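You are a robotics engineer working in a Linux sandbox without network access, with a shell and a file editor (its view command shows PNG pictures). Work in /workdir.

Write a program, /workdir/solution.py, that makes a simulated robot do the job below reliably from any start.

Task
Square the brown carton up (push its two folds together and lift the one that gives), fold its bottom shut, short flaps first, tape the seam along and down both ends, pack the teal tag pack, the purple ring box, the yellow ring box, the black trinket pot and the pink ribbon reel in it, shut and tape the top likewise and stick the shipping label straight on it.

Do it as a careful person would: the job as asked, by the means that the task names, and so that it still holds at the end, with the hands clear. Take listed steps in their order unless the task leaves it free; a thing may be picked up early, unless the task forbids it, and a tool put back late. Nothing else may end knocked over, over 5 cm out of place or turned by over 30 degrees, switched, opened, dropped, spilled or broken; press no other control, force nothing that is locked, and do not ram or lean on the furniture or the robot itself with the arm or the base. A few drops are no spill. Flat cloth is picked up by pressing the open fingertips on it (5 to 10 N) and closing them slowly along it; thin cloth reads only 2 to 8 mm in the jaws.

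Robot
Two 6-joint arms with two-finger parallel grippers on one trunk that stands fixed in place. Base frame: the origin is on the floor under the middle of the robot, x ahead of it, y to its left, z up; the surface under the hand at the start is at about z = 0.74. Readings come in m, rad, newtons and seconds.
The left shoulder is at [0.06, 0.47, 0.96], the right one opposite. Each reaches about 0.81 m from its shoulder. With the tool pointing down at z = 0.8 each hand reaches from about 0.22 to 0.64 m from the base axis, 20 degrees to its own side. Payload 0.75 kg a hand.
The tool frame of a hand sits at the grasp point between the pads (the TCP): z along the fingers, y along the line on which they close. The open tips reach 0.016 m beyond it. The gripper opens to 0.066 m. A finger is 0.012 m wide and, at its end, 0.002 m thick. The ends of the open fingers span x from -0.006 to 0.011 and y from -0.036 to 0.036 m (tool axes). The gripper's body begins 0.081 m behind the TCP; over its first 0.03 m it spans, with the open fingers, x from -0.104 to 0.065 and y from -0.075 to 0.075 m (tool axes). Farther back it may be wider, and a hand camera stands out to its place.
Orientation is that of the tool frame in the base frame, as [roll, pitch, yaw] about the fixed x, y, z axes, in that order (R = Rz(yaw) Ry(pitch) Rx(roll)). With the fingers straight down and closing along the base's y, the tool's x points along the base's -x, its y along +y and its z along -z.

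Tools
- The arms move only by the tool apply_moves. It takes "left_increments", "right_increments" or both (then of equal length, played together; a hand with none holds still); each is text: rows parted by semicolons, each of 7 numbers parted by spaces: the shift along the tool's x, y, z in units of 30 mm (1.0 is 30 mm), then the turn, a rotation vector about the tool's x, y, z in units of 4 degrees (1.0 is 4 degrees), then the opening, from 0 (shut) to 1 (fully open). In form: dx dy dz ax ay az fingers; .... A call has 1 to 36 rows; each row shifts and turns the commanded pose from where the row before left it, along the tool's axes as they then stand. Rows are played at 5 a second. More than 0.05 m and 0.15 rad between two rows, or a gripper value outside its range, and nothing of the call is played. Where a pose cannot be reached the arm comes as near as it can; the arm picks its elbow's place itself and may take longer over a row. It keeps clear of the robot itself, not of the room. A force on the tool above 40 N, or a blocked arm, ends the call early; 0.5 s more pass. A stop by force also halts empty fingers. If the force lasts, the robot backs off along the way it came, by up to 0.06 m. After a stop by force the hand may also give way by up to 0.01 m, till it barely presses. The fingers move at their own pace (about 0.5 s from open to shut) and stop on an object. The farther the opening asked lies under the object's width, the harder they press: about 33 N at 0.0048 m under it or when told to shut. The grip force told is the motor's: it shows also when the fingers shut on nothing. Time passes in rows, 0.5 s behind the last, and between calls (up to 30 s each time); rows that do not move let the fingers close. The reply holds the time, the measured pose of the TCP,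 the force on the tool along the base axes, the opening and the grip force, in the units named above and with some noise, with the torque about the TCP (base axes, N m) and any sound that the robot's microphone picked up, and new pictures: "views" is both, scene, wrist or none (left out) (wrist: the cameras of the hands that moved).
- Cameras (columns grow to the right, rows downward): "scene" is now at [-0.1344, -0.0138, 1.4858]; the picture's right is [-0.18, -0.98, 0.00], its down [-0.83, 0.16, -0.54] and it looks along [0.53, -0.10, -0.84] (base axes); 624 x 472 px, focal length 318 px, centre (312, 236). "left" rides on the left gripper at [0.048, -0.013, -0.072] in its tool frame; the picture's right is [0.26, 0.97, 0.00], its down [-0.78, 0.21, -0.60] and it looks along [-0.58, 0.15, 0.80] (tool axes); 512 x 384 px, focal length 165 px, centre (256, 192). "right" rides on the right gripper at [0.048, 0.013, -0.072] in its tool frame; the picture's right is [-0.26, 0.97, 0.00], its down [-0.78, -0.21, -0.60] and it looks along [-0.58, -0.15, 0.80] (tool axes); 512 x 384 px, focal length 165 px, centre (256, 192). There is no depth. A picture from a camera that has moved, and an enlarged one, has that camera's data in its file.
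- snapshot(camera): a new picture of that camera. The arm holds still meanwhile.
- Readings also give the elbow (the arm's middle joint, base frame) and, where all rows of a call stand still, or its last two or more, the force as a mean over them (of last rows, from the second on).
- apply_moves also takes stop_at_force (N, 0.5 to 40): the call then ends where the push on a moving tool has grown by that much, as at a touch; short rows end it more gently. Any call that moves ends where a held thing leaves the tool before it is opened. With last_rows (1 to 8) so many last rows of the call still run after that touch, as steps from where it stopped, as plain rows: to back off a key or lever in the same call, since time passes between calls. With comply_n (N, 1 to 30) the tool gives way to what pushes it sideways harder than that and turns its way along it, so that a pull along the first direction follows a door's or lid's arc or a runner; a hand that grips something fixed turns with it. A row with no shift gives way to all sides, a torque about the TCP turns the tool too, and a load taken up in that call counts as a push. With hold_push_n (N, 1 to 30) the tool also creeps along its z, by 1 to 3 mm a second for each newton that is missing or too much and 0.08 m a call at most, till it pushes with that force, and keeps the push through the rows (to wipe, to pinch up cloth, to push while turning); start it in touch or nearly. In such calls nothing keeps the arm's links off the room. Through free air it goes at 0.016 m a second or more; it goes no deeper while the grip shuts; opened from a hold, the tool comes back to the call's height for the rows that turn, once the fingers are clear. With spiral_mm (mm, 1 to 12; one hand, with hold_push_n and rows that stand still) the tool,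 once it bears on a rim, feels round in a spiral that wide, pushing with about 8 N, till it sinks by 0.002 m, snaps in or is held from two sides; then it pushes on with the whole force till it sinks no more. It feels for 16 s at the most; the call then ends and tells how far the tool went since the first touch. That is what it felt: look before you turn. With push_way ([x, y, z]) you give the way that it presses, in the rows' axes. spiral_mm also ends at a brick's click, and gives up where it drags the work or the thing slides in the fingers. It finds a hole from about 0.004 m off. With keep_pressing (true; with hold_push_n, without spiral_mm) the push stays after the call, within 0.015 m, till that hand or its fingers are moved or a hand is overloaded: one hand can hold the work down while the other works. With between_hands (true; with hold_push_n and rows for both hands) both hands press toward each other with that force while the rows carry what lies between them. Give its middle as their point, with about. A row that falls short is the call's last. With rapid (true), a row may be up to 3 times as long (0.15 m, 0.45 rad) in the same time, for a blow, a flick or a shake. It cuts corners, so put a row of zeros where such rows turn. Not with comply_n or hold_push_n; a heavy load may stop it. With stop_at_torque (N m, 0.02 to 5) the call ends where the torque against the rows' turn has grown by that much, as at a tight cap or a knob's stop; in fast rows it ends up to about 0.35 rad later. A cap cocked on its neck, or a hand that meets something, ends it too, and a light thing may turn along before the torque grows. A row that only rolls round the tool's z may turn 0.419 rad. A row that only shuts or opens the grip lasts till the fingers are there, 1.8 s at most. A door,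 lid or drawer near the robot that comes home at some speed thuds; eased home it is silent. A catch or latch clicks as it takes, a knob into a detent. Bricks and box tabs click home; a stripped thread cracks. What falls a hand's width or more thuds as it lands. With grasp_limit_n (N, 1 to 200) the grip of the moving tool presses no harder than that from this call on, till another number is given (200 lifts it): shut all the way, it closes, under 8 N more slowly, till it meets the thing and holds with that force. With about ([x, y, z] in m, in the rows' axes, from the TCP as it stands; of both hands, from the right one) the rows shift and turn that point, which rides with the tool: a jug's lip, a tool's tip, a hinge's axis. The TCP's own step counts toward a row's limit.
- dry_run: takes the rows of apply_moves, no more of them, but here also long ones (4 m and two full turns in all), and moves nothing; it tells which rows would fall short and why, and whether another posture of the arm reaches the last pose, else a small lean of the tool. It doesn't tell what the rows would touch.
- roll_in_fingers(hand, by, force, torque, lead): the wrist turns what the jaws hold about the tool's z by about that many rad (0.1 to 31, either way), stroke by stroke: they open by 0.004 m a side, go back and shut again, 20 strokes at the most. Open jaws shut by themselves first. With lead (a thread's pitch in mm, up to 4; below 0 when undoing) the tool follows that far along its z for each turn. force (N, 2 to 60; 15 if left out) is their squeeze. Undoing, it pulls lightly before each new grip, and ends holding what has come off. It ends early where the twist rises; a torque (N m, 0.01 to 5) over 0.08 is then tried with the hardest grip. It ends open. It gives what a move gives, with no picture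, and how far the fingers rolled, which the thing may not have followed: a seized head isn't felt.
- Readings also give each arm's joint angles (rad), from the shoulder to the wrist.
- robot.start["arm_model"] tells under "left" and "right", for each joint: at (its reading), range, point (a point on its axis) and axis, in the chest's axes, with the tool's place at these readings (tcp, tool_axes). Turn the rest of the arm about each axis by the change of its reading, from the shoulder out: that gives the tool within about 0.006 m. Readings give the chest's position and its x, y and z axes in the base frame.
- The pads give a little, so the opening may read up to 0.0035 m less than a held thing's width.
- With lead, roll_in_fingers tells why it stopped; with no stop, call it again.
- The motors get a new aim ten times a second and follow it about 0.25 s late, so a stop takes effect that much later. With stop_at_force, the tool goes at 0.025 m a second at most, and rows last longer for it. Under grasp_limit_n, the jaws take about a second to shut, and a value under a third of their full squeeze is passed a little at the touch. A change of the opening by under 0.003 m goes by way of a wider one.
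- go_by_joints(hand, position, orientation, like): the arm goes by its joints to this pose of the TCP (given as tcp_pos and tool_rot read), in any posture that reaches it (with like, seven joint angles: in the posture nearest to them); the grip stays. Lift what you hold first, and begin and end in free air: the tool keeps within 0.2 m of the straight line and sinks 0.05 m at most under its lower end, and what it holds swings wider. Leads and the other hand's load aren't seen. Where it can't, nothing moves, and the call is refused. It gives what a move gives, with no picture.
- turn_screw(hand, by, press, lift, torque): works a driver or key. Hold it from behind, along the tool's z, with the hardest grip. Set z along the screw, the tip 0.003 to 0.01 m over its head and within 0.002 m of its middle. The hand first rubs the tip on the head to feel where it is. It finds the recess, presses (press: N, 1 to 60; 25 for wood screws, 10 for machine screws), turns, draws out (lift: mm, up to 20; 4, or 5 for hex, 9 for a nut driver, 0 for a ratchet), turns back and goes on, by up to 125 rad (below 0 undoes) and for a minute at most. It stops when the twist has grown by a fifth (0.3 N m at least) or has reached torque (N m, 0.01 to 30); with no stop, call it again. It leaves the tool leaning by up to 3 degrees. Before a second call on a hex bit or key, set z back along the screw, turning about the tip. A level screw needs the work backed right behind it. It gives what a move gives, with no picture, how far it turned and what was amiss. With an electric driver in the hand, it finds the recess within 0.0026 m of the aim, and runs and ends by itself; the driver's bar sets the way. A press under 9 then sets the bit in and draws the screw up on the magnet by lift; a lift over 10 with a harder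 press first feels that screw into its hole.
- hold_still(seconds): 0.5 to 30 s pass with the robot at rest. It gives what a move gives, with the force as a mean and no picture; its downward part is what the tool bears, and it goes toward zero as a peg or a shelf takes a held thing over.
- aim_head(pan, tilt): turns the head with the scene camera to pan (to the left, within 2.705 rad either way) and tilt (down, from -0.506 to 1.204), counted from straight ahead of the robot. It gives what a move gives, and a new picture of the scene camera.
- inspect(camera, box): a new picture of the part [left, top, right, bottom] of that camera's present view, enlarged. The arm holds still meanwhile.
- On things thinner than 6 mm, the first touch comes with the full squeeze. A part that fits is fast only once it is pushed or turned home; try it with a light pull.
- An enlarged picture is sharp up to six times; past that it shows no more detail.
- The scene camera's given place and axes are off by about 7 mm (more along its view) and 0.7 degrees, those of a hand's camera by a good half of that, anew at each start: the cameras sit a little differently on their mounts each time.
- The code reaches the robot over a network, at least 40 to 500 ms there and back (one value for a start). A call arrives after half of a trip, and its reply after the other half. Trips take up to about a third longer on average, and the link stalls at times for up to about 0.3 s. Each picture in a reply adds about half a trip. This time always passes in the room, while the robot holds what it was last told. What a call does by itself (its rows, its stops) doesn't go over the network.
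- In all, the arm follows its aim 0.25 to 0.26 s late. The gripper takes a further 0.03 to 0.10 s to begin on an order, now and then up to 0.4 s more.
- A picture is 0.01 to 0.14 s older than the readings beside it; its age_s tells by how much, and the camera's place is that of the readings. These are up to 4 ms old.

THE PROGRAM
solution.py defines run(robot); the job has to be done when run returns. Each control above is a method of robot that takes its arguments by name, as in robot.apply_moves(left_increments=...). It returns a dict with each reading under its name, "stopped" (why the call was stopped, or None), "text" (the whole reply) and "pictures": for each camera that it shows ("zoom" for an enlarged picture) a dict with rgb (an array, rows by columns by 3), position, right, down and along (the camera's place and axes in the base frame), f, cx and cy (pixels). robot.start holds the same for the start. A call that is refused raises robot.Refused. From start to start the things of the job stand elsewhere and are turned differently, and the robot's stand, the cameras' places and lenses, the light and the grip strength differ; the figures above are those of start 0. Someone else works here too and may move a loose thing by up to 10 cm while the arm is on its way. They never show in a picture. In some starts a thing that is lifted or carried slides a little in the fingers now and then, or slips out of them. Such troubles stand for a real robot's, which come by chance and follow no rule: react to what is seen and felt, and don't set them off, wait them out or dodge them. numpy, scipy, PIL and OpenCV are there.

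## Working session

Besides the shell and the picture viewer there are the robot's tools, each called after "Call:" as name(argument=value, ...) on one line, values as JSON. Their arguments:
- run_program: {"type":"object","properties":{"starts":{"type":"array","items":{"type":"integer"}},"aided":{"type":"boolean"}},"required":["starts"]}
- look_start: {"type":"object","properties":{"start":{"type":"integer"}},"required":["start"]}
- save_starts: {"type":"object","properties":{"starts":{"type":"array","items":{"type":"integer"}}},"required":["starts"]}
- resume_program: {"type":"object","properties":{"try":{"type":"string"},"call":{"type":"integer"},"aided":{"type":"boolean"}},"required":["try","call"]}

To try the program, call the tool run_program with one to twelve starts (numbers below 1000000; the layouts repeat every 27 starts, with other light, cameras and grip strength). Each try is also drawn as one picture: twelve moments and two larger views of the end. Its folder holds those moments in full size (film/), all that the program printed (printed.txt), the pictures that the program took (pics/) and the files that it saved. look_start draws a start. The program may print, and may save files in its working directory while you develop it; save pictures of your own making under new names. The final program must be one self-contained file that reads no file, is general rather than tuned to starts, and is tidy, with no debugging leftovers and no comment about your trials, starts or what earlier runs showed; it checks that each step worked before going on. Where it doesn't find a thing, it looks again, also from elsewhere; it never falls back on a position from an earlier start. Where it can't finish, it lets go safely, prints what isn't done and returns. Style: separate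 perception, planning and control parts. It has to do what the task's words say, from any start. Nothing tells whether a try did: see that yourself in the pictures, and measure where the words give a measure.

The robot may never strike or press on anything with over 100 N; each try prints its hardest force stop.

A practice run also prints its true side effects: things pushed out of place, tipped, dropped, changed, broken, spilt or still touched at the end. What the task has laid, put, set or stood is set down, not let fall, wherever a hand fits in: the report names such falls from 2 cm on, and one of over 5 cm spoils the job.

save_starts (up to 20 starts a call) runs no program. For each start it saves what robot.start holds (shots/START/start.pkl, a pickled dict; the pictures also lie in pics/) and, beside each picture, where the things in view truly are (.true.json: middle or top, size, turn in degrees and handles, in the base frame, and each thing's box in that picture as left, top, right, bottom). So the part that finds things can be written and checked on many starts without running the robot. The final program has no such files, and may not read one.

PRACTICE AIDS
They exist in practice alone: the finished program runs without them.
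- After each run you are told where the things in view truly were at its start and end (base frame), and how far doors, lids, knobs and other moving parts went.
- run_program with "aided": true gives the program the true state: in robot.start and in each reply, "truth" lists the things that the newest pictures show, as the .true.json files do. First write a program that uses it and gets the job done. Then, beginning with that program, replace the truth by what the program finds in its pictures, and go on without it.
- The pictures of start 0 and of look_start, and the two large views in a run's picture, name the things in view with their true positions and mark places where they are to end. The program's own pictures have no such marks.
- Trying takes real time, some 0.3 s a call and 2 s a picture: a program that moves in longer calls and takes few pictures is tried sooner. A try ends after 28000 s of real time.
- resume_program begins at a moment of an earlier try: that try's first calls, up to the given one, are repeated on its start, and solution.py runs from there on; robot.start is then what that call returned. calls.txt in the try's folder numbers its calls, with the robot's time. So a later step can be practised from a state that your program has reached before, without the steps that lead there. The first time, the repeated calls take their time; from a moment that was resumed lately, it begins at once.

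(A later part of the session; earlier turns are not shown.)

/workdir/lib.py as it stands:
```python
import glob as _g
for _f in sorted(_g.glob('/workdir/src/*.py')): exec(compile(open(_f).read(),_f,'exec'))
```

```bash
cd /workdir; cat src/e_things.py src/n_gun.py
```

```text
# ======================================================================================
# Perception: the things of the job
# ======================================================================================

CARD, FLAP = 0.0034, 0.075
HALF_LENGTH, HALF_WIDTH = 0.11, 0.075
HALF_HEIGHTS = (0.0455, 0.042)  # of the long and the short walls
MOUTH = Pose((0, 0, 0.0445))  # amid the upper creases, from amid the walls


def tube_figure(shear, upper, lower, out):
    """The carton about the middle of its walls: left, near, right and far wall, each with two flaps."""
    slant = HALF_WIDTH * heading(rad(shear))
    corners = [slant + HALF_LENGTH * X, slant - HALF_LENGTH * X, -slant - HALF_LENGTH * X, -slant + HALF_LENGTH * X]
    figure = Figure()
    for k, corner in enumerate(corners):
        side, half = corners[(k + 1) % 4] - corner, HALF_HEIGHTS[k % 2]
        along = unit(side)
        outward = vec(along[1], -along[0], 0)
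        figure += Figure.panel(corner + out * outward + half * Z, -2 * half * Z, side, sides=3)
        for up, angle in ((Z, upper[k]), (-Z, lower)):
            way, face = up * cos(angle) - outward * sin(angle), outward * cos(angle) + up * sin(angle)
            figure += Figure.panel(corner + 0.003 * along + half * up + out * face, side - 0.006 * along, FLAP * way, sides=3)
    return figure


class Carton:
    """The carton as it is seen or expected.

    It is lying (on its front wall, whose middle is at x, y; the yaw points to the right fold), upended (standing on
    its top flaps), on end or upright; the yaw is then that of the seam. The shear is the angle between its walls,
    and the upper flaps count from straight, inward positive, both in degrees. Lying, the far flap is the upper left one.
    """

    HEIGHTS = {'upended': 0.1205, 'on end': 0.1135, 'upright': 0.049}  # of the walls' middle
    FIELDS = ('x', 'y', 'yaw', 'shear', 'left', 'near', 'right', 'far')

    def __init__(self, stance, x, y, yaw, shear=90, left=0, near=0, right=0, far=0):
        self.stance, self.x, self.y, self.yaw, self.shear = stance, x, y, yaw, shear
        self.left, self.near, self.right, self.far = left, near, right, far

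    def but(self, **changes):
        return Carton(**{**vars(self), **changes})

    def at(self, place):
        return self.but(x=place.p[0], y=place.p[1], yaw=place.yaw)

    @property
    def values(self):
        return [getattr(self, field) for field in self.FIELDS]

    @property
    def place(self):
        return level(self.x, self.y, self.yaw)

    @property
    def walls(self):
        """The frame amid the walls, with x along the seam and z toward the flaps that are being worked on."""
        if self.stance == 'lying':
            middle = (HALF_WIDTH * cos(self.shear), 0, CARD + HALF_WIDTH * sin(self.shear))
            return self.place @ Pose(middle, np.column_stack([-X, -Z, -Y]))
        return self.place @ Pose(self.HEIGHTS[self.stance] * Z, turn(Y, rad(90 if self.stance == 'on end' else 0)))

    @property
    def mouth(self):
        return self.walls @ MOUTH

    @property
    def figure(self):
        return tube_figure(self.shear, self.values[4:], 90 if self.stance == 'upright' else 0,
                           CARD if self.stance == 'lying' else CARD / 2).placed(self.walls)

    def is_at(self, place, distance, degrees):
        shift, angle = self.place.gap(place)
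        return shift < distance and angle < rad(degrees)


def robot_pixels(picture):
    """Where the picture is dark and grey, as the arms are."""
    rgb = cv2.GaussianBlur(picture.rgb.astype(np.float32), (0, 0), 1.0)
    grey = ((rgb[..., 0] < 1.2 * rgb[..., 2] + 4) & (rgb.max(2) < 110)).astype(np.uint8)
    return cv2.dilate(cv2.morphologyEx(grey, cv2.MORPH_OPEN, np.ones((7, 7))), np.ones((7, 7))) > 0


def carton_match(edges, guess, doubts):
    return Match(edges, lambda values: Carton(guess.stance, *values).figure, guess.values, (0.1, 0.1, 0.4, *doubts))


def flap_lift(edges, carton):
    """The angle of the lying carton's upper left flap: the first edge that is met from its crease on."""
    for angle in range(-45, 0):
        ends = edges.picture.pixels(carton.but(far=angle).figure.lines[-5])
        if edges.read(edges.sharp, *np.linspace(*ends, 40).T, ends[1] - ends[0]).mean() > 0.45:
            return angle
    return 0


def find_carton(picture, guesses, reach, swing):
    """The carton that fits the picture best, within reach of one of the guesses, and the quality of that fit."""
    edges, results = Edges(picture, robot_pixels(picture)), []
    for guess in guesses:
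        if guess.stance == 'lying':
            doubts, scanned = (15, 0.1, 0.1, 0.1, 5), {3: np.arange(0, 60, 3.0)}
        elif guess.stance == 'on end':
            doubts, scanned = (2, 0.1, 0.1, 0.1, 0.1), {}
        else:
            doubts, scanned = (20, 25, 25, 25, 25), {index: np.arange(-75, 96, 5.0) for index in (4, 5, 6, 7)}
            if guess.stance == 'upended':
                scanned = {3: np.arange(18, 120, 4.0), **scanned}
        match = carton_match(edges, guess, doubts)
        match.solve(match.places(reach, swing, 3), scanned)
        found = Carton(guess.stance, *match.values)
        results.append((match.score, found.but(far=flap_lift(edges, found)) if guess.stance == 'lying' else found, match.quality))
        note(match)  # DEV
    return max(results, key=lambda result: result[0])[1:]


def carton_now(picture, carton):
    """The carton where the picture shows it, if it was moved as a whole; else where it was."""
    match = carton_match(Edges(picture, robot_pixels(picture)), carton, [1] * 5)
    score = match.solve().score
    near = match.values
    match.solve(match.places(0.12, rad(30), 2))
    note(match, 'stay %.0f' % score)  # DEV
    return Carton(carton.stance, *(match.values if match.score > 1.2 * score + 5 else near))


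# Where the tape belongs: each face's frame from the mouth, with x along the tape, and the span along that.
TAPED_FACES = {'seam': (Pose(CARD * Z), (-0.104, 0.105)),
               'near end': (Pose(-(HALF_LENGTH + CARD / 2) * X, turn(Y, rad(90))), (0.008, 0.053)),
               'far end': (Pose((HALF_LENGTH + CARD / 2) * X, turn(Y, rad(90))), (0.008, 0.053))}


def tape_share(picture, mouth, name):
    """How much of a face's middle line is under tape, which is less blue than the card beside it."""
    face, span = TAPED_FACES[name]
    rgb = cv2.blur(picture.sample(grid(mouth @ face, span, (-0.06, 0.061), 0.002)).astype(np.float32), (3, 1)) + 5
    blue, aside = np.log(rgb[..., 2] / rgb[..., 0]), np.abs(np.arange(-30, 31)) * 0.002
    taped = blue < np.median(blue[aside > 0.042]) - 0.15
    note_tape(picture, name, rgb, blue, aside, taped)  # DEV
    return np.mean(taped[(aside > 0.003) & (aside < 0.011)].mean(0) > 0.7)


COLOURS = {'teal': (37, 172, 162), 'purple': (168, 129, 222), 'yellow': (230, 197, 60), 'red': (196, 48, 57),
           'white': (235, 228, 224), 'grey': (153, 138, 122)}


def likeness(rgb, colour):
    """How much (0 to 1) white-balanced pixels have the named colour, in light or in some shade."""
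    ratios = np.log(rgb + 20) - np.log(np.array(COLOURS[colour]) + 20)
    light = ratios.mean(-1)
    cast = np.linalg.norm(ratios - light[..., None], axis=-1)
    plain = colour in ('white', 'grey')
    return np.exp(-(cast / (0.12 if plain else 0.3)) ** 2 - (light / (0.3 if plain else 0.7)) ** 2).astype(np.float32)


def band_mean(values, inner, outer):
    """The mean over a ring about each cell."""
    distance = np.hypot(*np.mgrid[-int(outer):int(outer) + 1, -int(outer):int(outer) + 1])
    band = ((distance >= inner) & (distance <= outer)).astype(np.float32)
    return cv2.filter2D(values, -1, band / band.sum())


def fit_rigid(edges, figure, guess, reach, swing):
    """The frame near the guess in which a figure that stands level fits best, and the quality of that fit."""
    match = Match(edges, lambda values: figure.placed(level(*values, guess.p[2])),
                  (*guess.p[:2], guess.yaw), (reach + 0.01, reach + 0.01, swing + 0.001))
    match.solve(match.places(reach, swing, 2))
    note(match, quiet=True)  # DEV
    return level(*match.values, guess.p[2]), match.quality


class Thing:
    """A rigid thing that stands level, known by its figure and by a patch of colour on its top, over its frame's origin."""

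    def __init__(self, name, figure, height, radius, middle, rim, slack, swing):
        self.name, self.figure, self.height = name, figure, height
        self.radius, self.middle, self.rim = radius, middle, rim
        self.slack, self.swing = slack, swing  # how far the thing may be from the patch, and turned from the base axes

    def patches(self, picture, centre, reach):
        """Places with the one colour in the middle, the other at the rim and none of it beyond: (strength, point)."""
        step = 0.003
        points = grid(Pose(centre), (-reach, reach), (-reach, reach), step)
        rgb = picture.sample(points) * picture.gains
        inside, around = likeness(rgb, self.middle) * picture.shows(points), likeness(rgb, self.rim)
        size = self.radius / step
        score = (band_mean(inside, 0, 0.65 * size) * band_mean(around, 0.8 * size, 1.1 * size)
                 * (1 - band_mean(around, 2 * size, 2.4 * size)) ** 3)
        peaks = np.argwhere((score == ndimage.maximum_filter(score, 9)) & (score > max(0.02, 0.3 * score.max())))
        return sorted(((score[i, j], points[i, j]) for i, j in peaks), key=lambda patch: -patch[0])[:3]

    def find(self, picture, centre, reach, floor=lambda point: TABLE):
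        """The thing's frame within reach of the centre, on the height that `floor` gives, and the fit's quality."""
        edges, results = Edges(picture), [(0, None, 0.0)]
        for strength, point in self.patches(picture, vec(*centre[:2], floor(centre) + self.height), reach + 0.04):
            frame, quality = fit_rigid(edges, self.figure, level(*point[:2], 0, floor(point)), self.slack, self.swing)
            results.append((quality * strength ** 0.3, frame, quality))
            note_thing(self, frame, quality, strength)  # DEV
        return max(results, key=lambda result: result[0])[1:]


class Good(Thing):
    """A thing to be packed. Its frame is under its middle, with x across its width."""

    def __init__(self, name, length, width, height, is_round, middle, rim):
        top = Figure.ring(height * Z, width / 2) if is_round else Figure.oblong(width, length, height)
        if middle != rim:
            top += Figure.oblong(width - 0.008, length - 0.008, height)
        super().__init__(name, top, height, width / 2, middle, rim, 0.012, 0 if is_round else math.pi / 2)
        self.width, self.opening = width, min(OPEN, width + 0.014)
        self.body = Figure.block(vec(-width / 2, -length / 2, 0), vec(width / 2, length / 2, height))
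        self.turns = np.arange(0, 360, 15 if is_round else 90 if length == width else 180)  # that leave it the same


GOODS = [Good('teal tag pack', 0.075, 0.045, 0.024, False, 'teal', 'teal'),
         Good('purple ring box', 0.051, 0.051, 0.04, False, 'grey', 'purple'),
         Good('yellow ring box', 0.051, 0.051, 0.04, False, 'grey', 'yellow'),
         Good('black trinket pot', 0.049, 0.049, 0.046, True, 'red', 'red'),
         Good('pink ribbon reel', 0.052, 0.052, 0.026, True, 'white', 'white')]
BOARD_HALF, BOARD_HEIGHT = vec(0.1, 0.125, 0), 0.008
BOARD = Figure.oblong(*2 * BOARD_HALF[:2], BOARD_HEIGHT)

LABEL_LENGTH, LABEL_WIDTH, FEEDER_HEIGHT = 0.114, 0.076, 0.075
LABEL = Thing('shipping label', Figure.oblong(LABEL_LENGTH, LABEL_WIDTH, FEEDER_HEIGHT), FEEDER_HEIGHT,
              0.036, 'white', 'white', 0.04, rad(50))
FEEDER = Figure.block(vec(-0.045, -0.06, 0), vec(0.075, 0.06, FEEDER_HEIGHT))

# The tape gun's frame has its origin amid the roller, x from the handle to the roll, z along the roller.
HUB = vec(-0.106, 0.059, 0)
GUN_FIGURE = (Figure.drum(HUB, 0.054, 0.024) + Figure.ring(HUB + 0.024 * Z, 0.037) + Figure.drum(0 * Z, 0.0118, 0.0245)
              + Figure.block(vec(-0.2945, 0.0225, -0.016), vec(-0.172, 0.0435, 0.016))
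              + Figure(panels=[(vec(-0.195, 0.02, -0.027), 0.195 * X, 0.055 * Y)]))
GUN_LYING = Pose(0.029 * Z - HUB)  # the gun's frame, from the table under its hub
GUN = Thing('tape gun', GUN_FIGURE.placed(GUN_LYING), 0.053, 0.034, 'red', 'red', 0.015, rad(50))


# What the right hand's camera sees of the gun when it's held.
GUN_FACE = (Figure.ring(HUB + 0.024 * Z, 0.054) + Figure.ring(HUB + 0.024 * Z, 0.0375) + Figure.ring(HUB + 0.029 * Z, 0.013)
            + Figure(Figure.panel(vec(-0.225, 0.0225, 0.015), 0.021 * Y, 0.058 * X, sides=3).lines))
GUN_HELD = Pose((-0.192, 0.033, -0.002), tool_axes(vec(cos(36), 0, -sin(36)), -Y)).inv()  # its usual frame in the tool's


def gun_in_hand(picture, tool):
    """The held gun's frame in the tool's, and the quality of the fit."""
    def slipped(values):
        return Pose(R=GUN_HELD.R) @ nudge(values) @ Pose(-GUN_HELD.inv().p)

    match = Match(Edges(picture), lambda values: GUN_FACE.placed(tool @ slipped(values)), np.zeros(6),
                  (0.008, 0.002, 0.005, 0.12, 0.15, 0.12))
    trials = [vec(shift, 0, 0, -twist * swing, rise, swing) for shift in (-0.005, 0, 0.005, 0.01) for twist in (0, 0.5, 1)
              for rise in np.arange(-0.32, 0.1, 0.04) for swing in np.arange(-0.2, 0.21, 0.04)]
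    match.solve(sorted(trials, key=match.rough)[-5:])
    note(match, quiet=match.quality > 0.55)  # DEV
    return slipped(match.values), match.quality


class Roller:
    """Guides the roller of the tape gun in the right hand.

    Pressed, the gun gives in the fingers and the arm trails, so the hand's camera checks on it after every move.
    """

    def __init__(self, driver, eyes):
        self.driver, self.eyes, self.arm = driver, eyes, driver.right
        self.hold = GUN_HELD  # the gun's frame in the tool's, when it touches nothing
        self.give = np.zeros(3)  # how far the pressed roller has given way from there
        self.trim = np.zeros(3)  # how far the arm trails its aim at the roller
        self.arm.carry(GUN_WEIGHT, self.hold.at(GUN_CENTRE), self.hold.p)

    def look(self):
        """The gun's frame in the tool's."""
        for _ in range(2):
            seen, quality = gun_in_hand(self.eyes.look('right'), self.arm.pose)
            self.quality = quality  # DEV
            if quality > 0.42 and 0.018 < self.arm.width < 0.028:
                return seen
        raise Trouble('the tape gun does not sit right in the hand')

    def tool_for(self, gun):
        return gun.shifted(self.trim) @ self.hold.shifted(self.give).inv()

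    def roll(self, gun, force=0 * Z):
        """Take the gun to a pose, pressing its roller on with the force. Returns the sounds that it made."""
        self.give = self.give * force.any()
        self.driver.move({'right': self.tool_for(gun)}, speed=0.04, push={'right': force})
        seen = self.look()
        miss = self.arm.aim.at(seen.p) - self.arm.pose.at(seen.p) - self.trim
        if force.any():
            self.give = seen.p - self.hold.p
            miss -= unit(force) * (miss @ unit(force))
        else:
            self.hold = seen
        self.trim = np.clip(self.trim + 0.7 * miss, -0.015, 0.015)
        self.told_roll(gun, force, seen)  # DEV
        return self.driver.heard

    def press(self, gun, force):
        """Press until tape is heard to come off the roll, which is returned, or until the gun gives no further."""
        for _ in range(4):
            given = self.give
            if 'rip' in self.roll(gun, force):
                return True
            if np.linalg.norm(self.give - given) < 0.003:
                break
        return False

    def lift_off(self):
        """Draw the gun off what it presses on, and out to the right."""
        away = -0.015 * unit(self.arm.push) if self.arm.push.any() else 0 * Z
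        free = self.arm.aim.shifted(self.arm.aim.R @ self.give + away)
        self.give = np.zeros(3)
        self.driver.go({'right': [free, free.shifted(-0.14 * Y)]}, speed=0.05)
```

```bash
cd /workdir; cat src/m_plan.py src/z_dev.py
```

```text
# ======================================================================================
# Planning: where the hands have to be (angles in degrees)
# ======================================================================================

SIDE = {'left': 1, 'right': -1}
TIP = 0.016  # from the TCP to the finger tips
MIRROR = {'right': vec(1, 1, 1, 1, 1, 1), 'left': vec(-1, 1, 1, -1, 1, -1)}
PARKED = vec(-0.25, -0.70, 2.25, 0, 1.5, -0.25)
SURVEY = [vec(0.70, 0.30, 1.55, 0.0, 1.05, 0.15), vec(0.90, 0.35, 1.60, -0.83, 1.40, -0.05),
          vec(1.28, 0.08, 1.95, -0.80, 1.35, 0.72), vec(1.33, -0.10, 2.10, -0.90, 1.12, 2.30),
          vec(0.55, -0.22, 2.36, -0.80, 0.45, 0.90), vec(-0.07, -0.62, 2.44, 0.78, 1.10, -0.30)]


def leaning(lean, toward, roll):
    """Tool axes with the fingers leaning from straight down toward a bearing; unrolled, they close in that plane."""
    way = heading(rad(toward))
    fingers = way * sin(lean) - Z * cos(lean)
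    return tool_axes(fingers, turn(fingers, rad(roll)) @ (way * cos(lean) + Z * sin(lean)))


def tip_at(point, axes, x=0.0025, y=0.0):
    """The tool pose that puts the spot (x, y) of the finger tips at the point."""
    return Pose(point - axes @ vec(x, y, TIP), axes)


def lowest_at(point, axes, opening=SHUT):
    """The tool pose that puts the lowest edge of the finger tips at the point."""
    return Pose(point - axes @ lowest_spot(axes, opening), axes)


def lowest_spot(axes, opening=SHUT):
    corners = np.array([(x, side * (opening / 2 + 0.002), TIP) for x in (-0.006, 0.008) for side in (-1, 1)])
    heights = corners @ axes[2]
    return corners[heights < heights.min() + 0.001].mean(0)


class Places:
    """Where the work is done: clear of the board on the left, yet in reach of the left hand."""

    def __init__(self, board):
        edge = min(board.at(BOARD_HALF * (a, b, 0))[1] for a in (-1, 1) for b in (-1, 1))
        self.flat = level(0.445, min(-0.06, edge - 0.145), rad(-90))
        self.slide = vec(np.clip(edge - 0.035, -0.05, 0), min(0, edge - 0.205 - self.flat.p[1]), 0)  # gives the left hand room to lean over
        self.closing = {stance: level(x, min(-0.10, edge - 0.097), 0) for stance, x in (('upended', 0.365), ('on end', 0.375), ('upright', 0.385))}
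        self.shearing = self.closing['upended'].shifted(0.045 * X)
        self.relays = [level(x, min(-0.02, edge - 0.05), 0) for x in (0.32, 0.39)]
        self.packing = level(0.365, self.relays[0].p[1] - 0.237, 0)


# ---- The lying carton. `sheet` is its place: x toward the right fold, y toward the top flaps. ----

DRAG_SPOTS = {'left': vec(-0.06, 0, 0.0085), 'right': vec(0.11, 0, 0.012)}  # on its upper face


def drag_pose(sheet, hand, lean, up=0.0):
    return lowest_at(sheet.at(DRAG_SPOTS[hand]) + up * Z, leaning(lean, -60 * SIDE[hand], -90 * (hand == 'left')))


def drag_leans(start, goal):
    """For each hand that can drag the carton from the start to the goal, the least lean with which it can."""
    leans = {}
    for hand, options in (('left', (28, 36, 44)), ('right', (15, 25, 35))):
        for lean in reversed(options):
            if ARMS[hand].reaches([drag_pose(sheet, hand, lean, up) for sheet in (start, goal) for up in (0.12, 0)]):
                leans[hand] = lean
    return leans


def wall_pin(sheet, x, up):
    """The left hand on the upper left wall."""
    return sheet @ lowest_at(vec(x, 0.008, 0.009 + up), leaning(48, 25, -90), 0.04)


def flap_scoop(sheet, radius, angle=0, up=0.0, x=0.015):
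    """The right hand's lower finger under the upper left flap, on an arc about its crease."""
    return sheet @ tip_at(vec(x, -0.045 - radius * cos(angle), 0.006 + radius * sin(angle) + up), leaning(45, 102, 0), y=-OPEN / 2)


def flap_pin(sheet, y, up):
    """The left hand on the lower flap, under the bent one."""
    return sheet @ lowest_at(vec(-0.04, y, 0.003 + up), leaning(40, 60, -90))


def fold_scoop(sheet, radius, angle=0, up=0.0, lean=None):
    """The right hand's lower finger under the right fold, on an arc about the crease that it hinges on."""
    axes = leaning(min(55, 32 + angle / 2) if lean is None else lean, 180, 0)
    return sheet @ tip_at(vec(0.11 + radius * cos(angle), -0.04, 0.003 + radius * sin(angle) + up), axes, y=-OPEN / 2)


def left_fold_push(sheet, shear, gap=0.0, up=0.0):
    """The left hand's shut fingers against the left fold, leaning away as the wall comes up."""
    share = np.interp(shear, (30, 60), (0, 1))
    return sheet @ lowest_at(vec(-0.112 - gap, -0.015, 0.002 + up), turn(X, rad(12 - 10 * share)) @ leaning(14 + 21 * share, 0, -90))


def right_fold_push(sheet, shear, gap=0.0):
    """The right hand's fingers against the right fold, reaching a little below it."""
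    axes = leaning(max(0, 10 - shear / 6), 180, 90)
    fold = vec(0.113 + 2 * HALF_WIDTH * cos(shear) + gap, -0.015, 0.005 + 2 * HALF_WIDTH * sin(shear))
    return sheet @ Pose(fold - axes @ vec(0.0144, 0, -0.002), axes)


def tipped(carton, tilt):
    """The mouth of the lying carton when it's tilted up about its far edge."""
    return carton.mouth.turned(carton.place.R[:, 0], -rad(tilt), carton.place.at(0, 0.12, 0))


def raising(carton, place):
    """The mouth's frames on the way from lying to hanging 0.03 m over the place."""
    frames, start = [], carton.walls.p
    for share in np.linspace(0.2, 1, 5):
        mouth = tipped(carton, 15 + 75 * share).turned(Z, wrap(place.yaw - carton.walls.yaw) * math.sin(1.2 * share) / math.sin(1.2))
        middle = start + (place.p - start) * vec(share, share ** 3, 0) - 0.02 * math.sin(math.pi * share) * Y
        frames.append(mouth.shifted((middle - mouth.at(-MOUTH.p)) * (1, 1, 0) + min(0.03, 0.05 * share) * Z))
    return frames


# ---- The standing carton. `mouth` is its frame amid the upper creases. ----

def flap_grip(carton, hand, splay, lean=None):
    """The hand pinching its side's long flap, which is splayed outward; the fingers lean as much or as given."""
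    side = SIDE[hand]
    slant, along = (0, 0) if hand == 'right' else (0, -0.04) if carton.stance == 'upright' else (18, -0.02)
    flap, back = (vec(0, side * sin(angle), cos(angle)) for angle in (splay, splay if lean is None else lean))
    crease = side * (HALF_WIDTH * heading(rad(carton.shear)) + CARD / 2 * Y) + along * X
    return carton.mouth @ Pose(crease + 0.046 * flap, tool_axes(X * sin(slant) - back * cos(slant), np.cross(back, X)))


def short_flap_push(mouth, hand, angle, face, lean, out=0.0, up=0.0):
    """Shut finger tips on the near (left hand) or the far short flap; face is 1 for its outside, -1 for its inside."""
    end = -SIDE[hand]
    past = np.interp(angle, (20, 60, 90), (0.017, 0.003, 0.001)) if face > 0 else 0  # so that the finger's side meets the flap's middle
    spot = vec(end * (0.111 + out - 0.055 * sin(angle) + face * 0.005 * cos(angle)), end * past,
               up + 0.055 * cos(angle) + face * 0.005 * sin(angle))
    return mouth @ tip_at(spot, tool_axes(vec(0, end * sin(lean), -cos(lean)), -end * X), x=0.001)


def long_flap_push(mouth, hand, angle, out=0.0, up=0.0):
    """Open finger tips on the outside of the hand's long flap."""
    side = SIDE[hand]
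    spot = vec(0, side * (0.0755 + out - 0.058 * sin(angle) + 0.004 * cos(angle)), up + 0.058 * cos(angle) + 0.004 * sin(angle))
    return mouth @ tip_at(spot, leaning(np.interp(angle, (55, 90), (70, 52)), -90 * side, -90), x=0.004)


def wedge(mouth, up):
    """The right hand between the edges of the short flaps, in the half that the left flap doesn't cover."""
    return mouth @ tip_at(vec(0, -0.035, up), leaning(10, 90, 90))


def straddle(mouth, up):
    """The left hand with a finger on each long flap, near the robot's end."""
    return mouth @ lowest_at(vec(-0.075, 0, 0.005 + up), leaning(45, -45, -90), OPEN)


def top_pin(mouth, up):
    """The left hand on the left flap, beside the tape."""
    return mouth @ lowest_at(vec(0.05, 0.045, 0.004 + up), leaning(58, -90, -90), OPEN)


def far_end_view(mouth):
    """The right hand behind the carton, its camera facing the far end."""
    return mouth @ Pose((0.17, -0.05, 0.035), leaning(20, 45, 180))


def clasp(middle, hand, pitch, gap=0.0, lean=60):
    """Open finger tips on a long wall, turned about the line through both hands."""
    side = SIDE[hand]
    return middle @ tip_at(side * (0.0785 + gap) * Y, leaning(lean, -90 * side, -90), x=0.008).turned(Y, rad(pitch), 0 * Z)


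# ---- The tape gun ----

GUN_WEIGHT, GUN_CENTRE = 5.0, vec(-0.125, 0.045, 0)


def gun_pick(gun):
    """The right arm's posture for gripping the lying gun's handle, with the big camera over the handle's end."""
    model = ARMS['right']
    options = [(min(model.margin(q), 0.5) - 0.002 * slope + 0.05 * (q[4] > 0), q) for slope in range(52, 72)
               for q in model.postures(gun @ GUN_LYING @ Pose((-0.188, 0.033, 0.003), tool_axes(vec(cos(slope), 0, -sin(slope)), -Y)))
               if model.margin(q) > 0]
    if not options:
        raise Trouble('the tape gun is out of reach')
    return max(options, key=lambda option: option[0])[1]


def gun_pose(mouth, x, z, lean):
    """The gun over the seam with its roller at (x, z), its handle leaning from upright toward the robot."""
    forward, axis = vec(sin(lean), 0, -cos(lean)), -Y
    return mouth @ Pose((x, 0, z), np.column_stack([forward, np.cross(axis, forward), axis]))


def gun_ready(mouth):
    """Where the gun waits, over and to the right of the carton."""
    return gun_pose(mouth, 0.08, 0.06, 20).shifted(-0.17 * Y)


# A strip's course, as (x, z, lean): the roller presses at each spot on a face, and goes round the corners in the air.
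UP_FAR_END = [(0.1245, z, 3) for z in (-0.048, -0.03, -0.012)]
ROUND_FAR_CORNER = [(0.129, -0.006, 10), (0.128, 0.024, 17), (0.101, 0.023, 17)]
ALONG_SEAM = [(x, 0.0155, np.interp(x, (-0.105, -0.02, 0.04, 0.1), (50, 32, 21, 16))) for x in np.linspace(0.101, -0.103, 12)]
ROUND_NEAR_CORNER = [(-0.11, 0.022, 51), (-0.134, 0.016, 54), (-0.13, -0.011, 56)]
DOWN_NEAR_END = [(-0.1245, z, 56) for z in (-0.012, -0.03, -0.048)]


# ---- The goods ----

# In the carton: x, y, and the tilt toward the end wall that keeps the gripper's body inside.
SLOTS = {'teal tag pack': (0.0, 0.027, 0), 'purple ring box': (-0.058, 0.038, 9), 'yellow ring box': (-0.054, -0.041, 6),
         'black trinket pot': (0.058, 0.038, 9), 'pink ribbon reel': (0.042, -0.042, 4)}
BASE_PLATE = Figure.block(vec(-0.3, -1, 0.5), vec(0.178, 1, 0.833))


def hand_outline(opening):
    """Points on the fingers, the rail and the two cameras, in the tool's frame."""
    fingers = [(x * (0.008 + 0.021 * t), side * (opening / 2 + thick * (0.002 + 0.024 * t)), TIP - 0.068 * t)
               for t in np.linspace(0, 1, 8) for x in (-1, 0, 1) for side in (-1, 1) for thick in (0, 1)]
    blocks = (((-0.025, 0.025), (-0.076, 0.076), (-0.1, -0.075)), ((-0.12, -0.07), (-0.021, 0.021), (-0.135, -0.093)),
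              ((0.04, 0.062), (-0.022, 0.022), (-0.097, -0.072)))
    lattices = [np.meshgrid(*(np.linspace(low, high, 2 + int((high - low) / 0.014)) for low, high in block)) for block in blocks]
    return np.concatenate([fingers, *(np.stack(lattice, -1).reshape(-1, 3) for lattice in lattices)])


def nip(frame, good, lean):
    """The hand on a good, leaning toward the frame's y, with the big camera on the upper side."""
    return frame @ tip_at((good.height - 0.016) * Z, leaning(abs(lean), math.copysign(90, lean), -90), x=0.001)


def over(grip, distance):
    """Where the hand comes from for a grip: from straight above, or along its fingers if they lean much."""
    return grip.backed(distance) if grip.R[2, 2] > -cos(20) else grip.shifted(distance * Z)


def best_pick(hand, good, frame, ways, obstacles):
    """The roomiest grip on the good from which the hand can go on by one of {lean: poses}: (grip, poses), or None."""
    outline, options = hand_outline(good.opening), []
    for lean, way in ways.items():
        for angle in good.turns if ARMS[hand].reaches(way) else []:
            grip = nip(frame.turned(Z, rad(angle)), good, lean)
            poses = [over(grip, distance) for distance in (0.09, 0.06, 0.04, 0.02, 0)]
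            points = np.concatenate([pose.at(outline) for pose in poses])
            room = min(obstacles.distance(points), points[:, 2].min() - TABLE + 0.005) if ARMS[hand].reaches(poses) else 0
            if room > 0.003:
                options.append((min(room, 0.014) - 0.0001 * abs(lean) - 0.002 * grip.gap(way[-1])[1], grip, way))
    return max(options, key=lambda option: option[0])[1:] if options else None


def way_into(carton, good, lean):
    """The right hand's poses from over the carton down to the good's slot in it."""
    x, y, tilt = SLOTS[good.name]
    slot = carton.place @ Pose((x, y, 0.011 + 0.025 * sin(tilt)), turn(Y, -np.sign(x) * rad(tilt)))
    rise = carton.place.R @ vec(-0.2 * np.sign(x), -0.08 * np.sign(y), 1)
    return [nip(slot, good, lean).shifted(up * rise) for up in (0.18, 0.06, 0.03, 0)]


# ---- development helpers (not part of the final program) ----
import pickle, base64, time
np.set_printoptions(precision=4, suppress=True, linewidth=200)
TRUTH = {}; LAST = {}; DEV = dict(n=0, step=0, k=0, pics=True)
def T(name): return TRUTH.get(name)
def angs():
    return ' '.join('%s=%d' % (''.join(w[0] for w in t['name'].split()[2:]), round(t['now'])) for t in TRUTH.values() if 'now' in t and (abs(t['now']) >= 2 or 'wall' in t['name']))
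class Counting:
    def __init__(self, robot):
        self._r = robot; self.start = robot.start; self.Refused = robot.Refused
        self.note(robot.start)
    def note(self, r):
        if r.get('truth') is not None:
            TRUTH.clear(); TRUTH.update({t['name']: t for t in r['truth']}); LAST.update(TRUTH)
    def __getattr__(self, name):
        f = getattr(self._r, name)
        def g(**k):
            DEV['n'] += 1
            r = f(**k); self.note(r)
            for l in r.get('text', '').split('\n'):
                if l.startswith('heard') and l.replace('rip', '').strip('heard:, '): print('  #%d %s' % (DEV['n'], l))
            return r
        return g
def plain(x):
    if isinstance(x, Picture): return ('OBJ', 'Picture', plain({**vars(x), 'rgb': np.zeros(x.rgb.shape[:2] + (0,))}))
    if isinstance(x, (Pose, Carton, Places, Calibration, Roller)): return ('OBJ', type(x).__name__, plain(part(x, 'driver', 'eyes', 'arm')))
    if isinstance(x, dict): return {k: plain(v) for k, v in x.items()}
    if isinstance(x, (list, tuple)): return type(x)(plain(v) for v in x)
    return x
def unplain(x):
    if isinstance(x, tuple) and len(x) == 3 and isinstance(x[0], str) and x[0] == 'OBJ':
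        o = object.__new__(globals()[x[1]]); vars(o).update(unplain(x[2])); return o
    if isinstance(x, tuple) and len(x) == 3 and isinstance(x[0], str) and x[0] == 'Pose': return Pose(x[1], x[2])
    if isinstance(x, dict): return {k: unplain(v) for k, v in x.items()}
    if isinstance(x, (list, tuple)): return type(x)(unplain(v) for v in x)
    return x
def part(o, *skip): return {k: v for k, v in vars(o).items() if k not in skip}
class Halt(Exception): pass
LIMIT = dict(troubles=99, seen=0)
def mark(self, tag=''):
    d = self.driver
    if not tag and LIMIT['seen'] >= LIMIT['troubles']: raise Halt()
    st = dict(dev=DEV, job=part(self, 'driver', 'eyes'), eyes=part(self.eyes, 'driver'), arms={h: part(a, 'model') for h, a in d.arms.items()},
              reading={k: v for k, v in d.reading.items() if k != 'pictures'})
    pickle.dump(plain(st), open('ck_%04d%s.pkl' % (DEV['n'], tag), 'wb'))
    print('== step %d call %d t %.0f %s' % (DEV['step'], DEV['n'], d.reading['time'], tag))
def restore(job, st):
    st = unplain(st); DEV.update(st['dev'])
    for k, v in st['job'].items(): setattr(job, k, v)
    vars(job.eyes).update(st['eyes']); job.driver.reading = st['reading']
    if job.roller: job.roller.driver, job.roller.eyes, job.roller.arm = job.driver, job.eyes, job.driver.right
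    for h, a in st['arms'].items(): vars(job.driver.arms[h]).update(a)
    return st
def begin(robot):
    c = Counting(robot)
    if RESUME is None: JOB[:] = [Job(c)]; return JOB[0]
    st = pickle.loads(base64.b64decode(RESUME)); c.start = st['reading']; c.note(st['reading'])
    job = Job(c); restore(job, st); JOB[:] = [job]; return job
def carry_on(job, last=99, troubles=2):
    LIMIT['troubles'] = troubles if not os.path.exists('/workdir/lib.py') or os.getcwd() != '/workdir' else 99
    try: carry_on_(job, last)
    except Halt: print('NOT DONE: halted in step', DEV['step']); job.mark('end')
def carry_on_(job, last):
    steps = job.steps()
    while DEV['step'] < min(last + 1, len(steps)):
        name, step, rounds = steps[DEV['step']]
        if not job.persist(step, rounds): print('NOT DONE', name); break
        DEV['step'] += 1
    else: print('ALL DONE')
    job.mark('end')
    if DEV['step'] == len(steps): job.withdraw()
def show(self, tag, hands=HANDS):
    d = self.driver
    print('  [%s]' % tag, ' | '.join('%s e%s F%s w%.1f' % (h[0], ((d.arms[h].pose.p - d.arms[h].aim.p) * 1000).round(0), d.arms[h].force.round(0), d.arms[h].width * 1000) for h in hands), angs())
def told(self, c, q):
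    err = ''
    for n, k in (('brown carton', 0), ('brown carton back wall', 1)):
        if T(n):
            s = 1 - 2 * k; p = c.walls.at(s * HALF_WIDTH * heading(rad(c.shear)) + s * CARD / 2 * Y)
            err = 'err %s' % ((p - T(n)['centre']) * 1000).round(0); break
    print('  SEE %s %.3f %.3f %.0f sh%.0f fl %s q%.2f |' % (c.stance, c.x, c.y, deg(c.yaw), c.shear, np.round(c.values[4:]).astype(int), q), err, angs())
def told_roll(self, gun, force, seen):
    d = self.driver; M = Pose(gun.p, turn(Z, bearing(gun.R[:, 2]) + math.pi / 2)); G = d.right.pose @ seen; g = truegun(G); h = seen.inv()
    mm = lambda v: (np.asarray(v) * 1000).round().astype(int)
    lean = lambda F: deg(math.atan2(*(M.R.T @ F.R[:, 0])[[0, 2]] * (1, -1)))
    print('   roll %s l%.0f f%s e%s' % (mm(JOB[0].carton.mouth.local(gun.p))[::2], lean(gun), (M.R.T @ force)[::2].round(1), mm(M.local(G.p))), g and 'true%s l%.0f' % (mm(M.local(g.p)), lean(g)),
          'give%s trim%s a%.0f q%.2f w%.1f' % (mm(M.R.T @ d.right.pose.R @ self.give), mm(self.trim), deg(math.atan2(-h.R[2, 2], h.R[0, 2])), self.quality, d.right.width * 1000), d.heard[7:])
def note_tape(picture, name, rgb, blue, aside, taped):
    if not DEV['pics']: return
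    keep(picture, 't%04d' % DEV['n']); cv2.imwrite('t%04d_%s.png' % (DEV['n'], name[:4].strip()), cv2.resize(rgb.clip(0, 255).astype(np.uint8), None, fx=3, fy=3)[..., ::-1])
    row = taped.mean(1) > 0.5
    print('  tape', name, (blue[aside < 0.011].mean(0) - np.median(blue[aside > 0.042]))[::8 if name == 'seam' else 3].round(2), 'across', np.flatnonzero(row)[[0, -1]] * 2 - 60 if row.any() else None)
Job.mark, Job.show, Job.told, Roller.told_roll = mark, show, told, told_roll
JOB = []
def note(m, text='', quiet=False):
    if DEV['pics']:
        DEV['k'] += 1; cv2.imwrite('v%04d_%d.jpg' % (DEV['n'], DEV['k']), overlay(m, text=text)[..., ::-1])
        if not quiet: keep(m.picture, 'p%04d' % DEV['n'])
def note_thing(t, F, q, s):
    o = T(t.name) or T('red ' + t.name); c = F.at(GUN_LYING.at(-0.142, 0.051, 0)) if t is GUN else F.p
    print('  %s %s %.0f q%.2f c%.2f' % (t.name.split()[0], F.p.round(3), deg(F.yaw), q, s), 'err %s' % ((c - o['centre'])[:2] * 1000).round() if o else '')
def keep(pic, name):
    pickle.dump((cv2.imencode('.png', pic.rgb)[1], pic.pose.p, pic.pose.R, pic.f, pic.centre, pic.gains), open('%s.pic' % name, 'wb')); return pic
def loadpic(path):
    rgb, p, R, *rest = pickle.load(open(path, 'rb')); return Picture(rgb if rgb.ndim == 3 else cv2.imdecode(rgb, 1), Pose(p, R), *rest)
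def truegun(guess):
    """true gun frame (origin roller centre) from truth"""
    t = T('red tape gun')
    if t is None: return None
    c = np.array(t['centre']); h = np.array(t['handles'][0])
    def res(w):
        R = Rotation.from_rotvec(w).as_matrix() @ guess.R
        return [*((R @ vec(-0.093, -0.018, 0) - (h - c)) / 0.0005), (deg(math.acos(np.clip(R[2, 2], -1, 1))) - t['tilt']) / 0.3,
                deg(wrap(bearing(R[:, 0]) - rad(t['yaw']))) * math.hypot(R[0, 0], R[1, 0]) / 0.3, *(w * 2)]
    s = optimize.least_squares(res, np.zeros(3) + 1e-3)
    R = Rotation.from_rotvec(s.x).as_matrix() @ guess.R
    return Pose(c - R @ vec(-0.142, 0.051, 0), R)
def chk(hand, poses, q=None):
    A = ARMS[hand]; out = []
    for P in poses:
        q = A.solve(P, q)
        out.append(None if q is None else (np.degrees(q).round(0), round(A.margin(q), 2)))
    return out
def overlay(m, name=None, text=''):
    im = m.picture.rgb.copy()
    un = ~m.edges.known[0]; im[un] = im[un] * vec(.7, .7, 1)
    pts, tg, w = m.view(m.values); px = m.picture.pixels(pts)
    for p, k in zip(px, w):
        if k > 0 and abs(p).max() < 5000: cv2.circle(im, (int(p[0]), int(p[1])), 1, (0, 255, 0), -1)
    cv2.putText(im, '%.2f %.0f %s' % (m.quality, m.score, text), (5, im.shape[0] - 8), 0, 0.7, (255, 255, 255), 2)
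    if name: cv2.imwrite(name, im[..., ::-1])
    return im
import builtins, os
def print(*a, **k):
    text = ' '.join(map(str, a)).replace('np.float64', '')
    if text.startswith(('Trying again', 'The tape has gaps')): LIMIT['seen'] += 1
    if os.path.exists('/workdir/lib.py') and os.getcwd() == '/workdir': return builtins.print(text)
    with open('log.txt', 'a') as f: f.write(text + '\n')
    if text.startswith(('NOT DONE', 'ALL DONE', 'Not done')): builtins.print(text)

def trace(*names, rows=4):
    """log the truth every few rows of the contact moves in these Job methods"""
    def wrap_method(name):
        f = getattr(Job, name)
        def g(self, *a, **k):
            d = self.driver; play, call = d.play, d.call
            def play2(paths, free=(), **o):
                if free: return play(paths, free, **o)
                def call2(n, **kk):
                    r = call(n, **kk); c = T('brown carton') or T('brown carton back wall') or {}
                    self.show('%s #%d' % (name[:6], DEV['n']), list(paths)); print('       ', c.get('centre'), c.get('yaw'), c.get('tilt')); return r
                d.MAX_ROWS, d.call = rows, call2
                try: return play(paths, free, **o)
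                finally: del d.MAX_ROWS, d.call
            d.play = play2
            try: return f(self, *a, **k)
            finally: del d.play
        setattr(Job, name, g)
    for name in names: wrap_method(name)
```

```bash
cd /workdir; cat build.py lg py tmp/ed.py tmp/rep.py; ls; cat dry.py
```

```text
#!/usr/bin/env python3
"""build.py exp/x.py [runs/NNN/ck_tag.pkl]  -> solution.py (dev build)"""
import sys,glob,base64
src=''.join(open(f).read() for f in sorted(glob.glob('/workdir/src/*.py')))
res=None
if len(sys.argv)>2:
    res=base64.b64encode(open(glob.glob(sys.argv[2])[0],'rb').read()).decode()
src+='\nRESUME = %r\n'%res+open(sys.argv[1]).read()
open('/workdir/solution.py','w').write(src)
compile(src,'solution.py','exec')
#!/bin/bash
# lg RUN START [from-pattern] : compact log
f=runs/$(printf %03d $((10#$1)))_start$2/log.txt
sed -n "/${3:-== step}/,\$p" $f | grep -v -E '^\s+\[[a-z_]+ #|^\s{6,}(\[|None)|short \[|^calibration|^  touch' | cut -c1-${W:-170}
#!/bin/bash
# py : run stdin as python with the library loaded
cd /workdir; (echo "import sys; sys.path.insert(0,'/workdir'); from lib import *
def ck(p): return unplain(pickle.load(open('/workdir/runs/'+p+'.pkl','rb')))"; cat) > tmp/_py$$.py; python3 tmp/_py$$.py; rm tmp/_py$$.py
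def sub(f,a,b,n=1):
    f={'M':'src/m_plan.py','P':'src/p_job.py','A':'src/a_geom.py','B':'src/b_control.py','C':'src/c_cameras.py','D':'src/d_edges.py','E':'src/e_things.py','Z':'src/z_dev.py'}.get(f,f)
    f=f if f.startswith('/') else '/workdir/'+f
    s=open(f).read(); assert s.count(a)>=1,(f,a)
    if n==1: assert s.count(a)==1,(f,a,s.count(a))
    open(f,'w').write(s.replace(a,b))
def between(f,a,z,b):
    """replace from the start of a up to (not including) z"""
    f={'M':'src/m_plan.py','P':'src/p_job.py','A':'src/a_geom.py','B':'src/b_control.py','C':'src/c_cameras.py','D':'src/d_edges.py','E':'src/e_things.py','Z':'src/z_dev.py'}.get(f,f)
    f='/workdir/'+f; s=open(f).read(); assert s.count(a)==1,(a,s.count(a)); i=s.index(a); j=s.index(z,i+1)
    open(f,'w').write(s[:i]+b+s[j:])
import sys; sys.path.insert(0,'/workdir')
from dry import *
a=sys.argv[1:]; last=int(a[0]); report([EXTRA[int(x)]() if int(x) in EXTRA else int(x) for x in a[1:]],last=last)
build.py
dry.py
exp
geo.py
lg
lib.py
mont.py
old
p0000.pic
pics
py
runs
shots
solution.py
src
start0
tmp
tr.py
v0000_1.jpg
v0000_2.jpg
vt.py
"""offline kinematic run of the Job with stubbed eyes; prints the tightest clearances per action"""
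from lib import *
import json,glob,sys,inspect
def layout(s):
    T={}
    for f in glob.glob('/workdir/shots/%d/pics/*.true.json'%s):
        t=json.load(open(f)); t=t if isinstance(t,list) else t.get('things',t); T.update({o['name']:o for o in t})
    for f in glob.glob('/workdir/runs/066_start%d/truth.pkl'%s): T.update(pickle.load(open(f,'rb')))
    L={}; o=T['black work board']; L['board']=level(*o['centre'][:2],rad(o['yaw']))
    edge=min(L['board'].at(BOARD_HALF*(a,b,0))[1] for a in (-1,1) for b in (-1,1)); L['edge']=edge
    o=T['shipping label']; L['label']=level(*o['centre'][:2],rad(o['yaw']+90))
    o=T.get('red tape gun'); L['gun']=level(*o['centre'][:2],rad(o['yaw']))@Pose(vec(.142,-.051,0)+HUB) if o else level(*{3:(.501,-.495),5:(.52,-.423),7:(.578,-.412),8:(.501,-.419),9:(.551,-.433),13:(.527,-.517)}[s],0)
    yaw=rad(T['brown carton inside']['yaw']); c=vec(*T['brown carton']['centre']) if 'brown carton' in T else vec(*T['brown carton back wall']['centre'])-.15*heading(yaw)
    L['carton']=Carton('lying',*c[:2],yaw,2)
    L['goods']={g.name:level(*T[g.name]['centre'][:2],rad(T[g.name]['yaw']+90),.748) for g in GOODS}
    return L
CARDF=Figure(panels=[(vec(.61,-.4,.74),vec(.15,0,.26),.7*Y)])
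class FakeRobot:
    Refused=RuntimeError
    start={'left_joint angles':[0.916,0.349,0,1.272,0,1.541,0.915],'right_joint angles':[0.726,0.199,0,1.442,0,1.52,0.721],'left_gripper_width':.066,'right_gripper_width':.066,'left_ft_force':[0,0,0],'right_ft_force':[0,0,0],'time':0}
def outline(op):
    w=np.array([[a,b,z] for a in (-.03,.03) for b in (-.03,.03) for z in (-.15,-.19,-.23)]); return np.r_[hand_outline(op),w]
def part_of(p): return 'finger' if p[2]>-.06 else 'wrist' if p[2]<-.14 else 'd405' if p[0]<-.06 else 'cube' if p[0]>.035 else 'rail'
def near(F,P):
    corner,a,b=F.panels.transpose(1,0,2); off=P[:,None]-corner
    for side in (a,b): off=off-side*np.clip((off*side).sum(2)/(side*side).sum(1),0,1)[...,None]
    d=np.linalg.norm(off,axis=2).min(1); return d.min(),d.argmin()
def dry(L,last=99,first=0,limit=.012,verbose=False):
    g=globals(); job=Job(FakeRobot()); d=job.driver; W={}; clock=[0]
    job.board,job.places,job.label,job.gun,job.goods,job.carton=L['board'],Places(L['board']),L['label'],L['gun'],dict(L['goods']),L['carton']
    def rec(action,key,v,lim,info=''):
        if v<lim and v<W.get((action,key),(9,))[0]: W[action,key]=(v,info)
    def play(paths,free=(),**o):
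        st=[f for f in inspect.stack(0) if f.filename.endswith('p_job.py') or f.filename.endswith('n_gun.py')]; names=[f.function for f in st]
        action='/'.join(n for n in names[::-1] if n not in ('persist','<lambda>','seal','square_up','pack','turn_over','open_top','close','roll','press','lay','fly','<genexpr>','shape'))+':%s'%job.carton.stance[:4]
        gliding=inspect.stack(0)[1].function=='glide'; n=max(map(len,paths.values())); clock[0]+=.2*n+1
        held=[f.frame.f_locals.get('good') for f in st if f.function in ('take','hand_on','put_in')]
        obs={'goods':sum([x.body.placed(job.goods[x.name]) for x in GOODS if x.name in job.goods and x not in held],Figure.block(vec(5,5,5),vec(6,6,6))),'feeder':FEEDER.placed(job.label),'card':Figure(panels=[(vec(.62,L['gun'].p[1]+.09,.74),vec(.15,0,.26),.42*Y)]),'plate':BASE_PLATE}
        if job.roller is None and not set(names)&{'take_gun','put_gun_back'}: obs['gun']=GUN.figure.placed(job.gun)
        if gliding: obs['carton']=job.carton.figure
        for k in range(n):
            for h,p in paths.items():
                a=d.arms[h]; a.posture,a.opening,a.push=p[min(k,len(p)-1)]; a.read_joints=a.posture.copy(); a.width=.022 if job.roller is not None or 'take_gun' in names else a.opening
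            O={h:outline(a.opening) for h,a in d.arms.items()}; P={h:a.aim.at(O[h]) for h,a in d.arms.items()}
            for h in paths:
                q=d.arms[h].posture; M=ARMS[h]
                rec(action,h[0]+' joint',M.margin(q),.08,np.degrees(q).round()); rec(action,h[0]+' span',.606-np.linalg.norm(M.links(q)[1]-M.shoulder),.012)
                if not gliding: rec(action,h[0]+' q4',abs(q[4]),.2)
                for nme,F in obs.items():
                    v,i=near(F,P[h]); rec(action,h[0]+' '+nme,v,limit,part_of(O[h][i])+' line%d'%st[0].lineno)
                m=O[h][:,2]<-.06; rec(action,h[0]+' table',P[h][m,2].min()-TABLE,limit)
                if h=='right' and job.roller is not None:
                    G=GUN_FIGURE.placed(d.right.aim@job.roller.hold); pts=G.points(G.stations(.015))
                    for nme,F in obs.items(): rec(action,'GUN '+nme,near(F,pts)[0],limit)
                    rec(action,'GUN left',spatial.distance.cdist(pts,P['left']).min(),limit)
            rec(action,'hands',spatial.distance.cdist(P['left'],P['right']).min(),limit,'line%d'%st[0].lineno)
        d.heard='heard: rip, snap' if 'lay' in names else ''
        if not gliding:
            F=job.carton.figure; pts=F.points(F.stations(.015))
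            for nme in ('goods','feeder','card','gun'):
                if nme in obs and 'shape' not in names: rec(action,'CARTON '+nme,near(obs[nme],pts)[0],limit)
    d.play=play; d.call=lambda *a,**k:None
    job.mark=job.show=job.told=job.check_pinch=job.check_grip=lambda *a,**k:None
    job.eyes.zoom=job.eyes.look=job.eyes.refit=lambda *a,**k:None
    def fc(p,gs,*a): clock[0]+=4; return gs[0],1.
    import lib; Roller.told_roll=lambda *a:None
    ns=Job.seal.__globals__; ns.update(find_carton=fc,carton_now=lambda p,c:c,tape_share=lambda *a:1,gun_in_hand=lambda p,t:(GUN_HELD,1.),print=lambda *a,**k:(verbose or str(a[0]).startswith(('Try','With'))) and sys.stdout.write(' '.join(map(str,a))+'\n'))
    Thing.find=lambda s,p,c,r,floor=None:(job.gun if s is GUN else job.label if s is LABEL else job.goods[s.name],1.)
    for a in d.arms.values(): a.posture=a.read_joints=PARKED*MIRROR[a.hand]
    for name,step,rounds in job.steps()[2:last+1]:
        if not job.persist(step,min(rounds,9)): print('NOT DONE',name); break
    return W,clock[0],job
def report(starts,**k):
    A={}
    for s in starts:
        L=layout(s) if isinstance(s,int) else s; s=L.get('name',s); W,t,_=dry(L,**k); print(s,'edge %.3f t %.0f'%(L['edge'],t))
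        for key,(v,i) in W.items(): A.setdefault(key,[]).append((v,s,i))
    for key,l in A.items():
        l.sort(key=lambda x:x[0]); print(*key,'%.3f'%l[0][0],l[0][2],'starts',[x[1] for x in l])
def moved(L,dy,dx=0,name=None):
    L=dict(L); v=vec(dx,dy,0); L['board']=L['board'].shifted(v); L['goods']={k:f.shifted(v) for k,f in L['goods'].items()}; L['edge']+=dy; L['gun']=L['gun'].shifted(dy*Y); L['label']=L['label'].shifted(dy*Y); L['carton']=L['carton'].but(y=L['carton'].y+dy); L['name']=name; return L
EXTRA={14:lambda:moved(layout(11),-.076,name=14),15:lambda:moved(layout(3),-.008,.09,name=15)}
```

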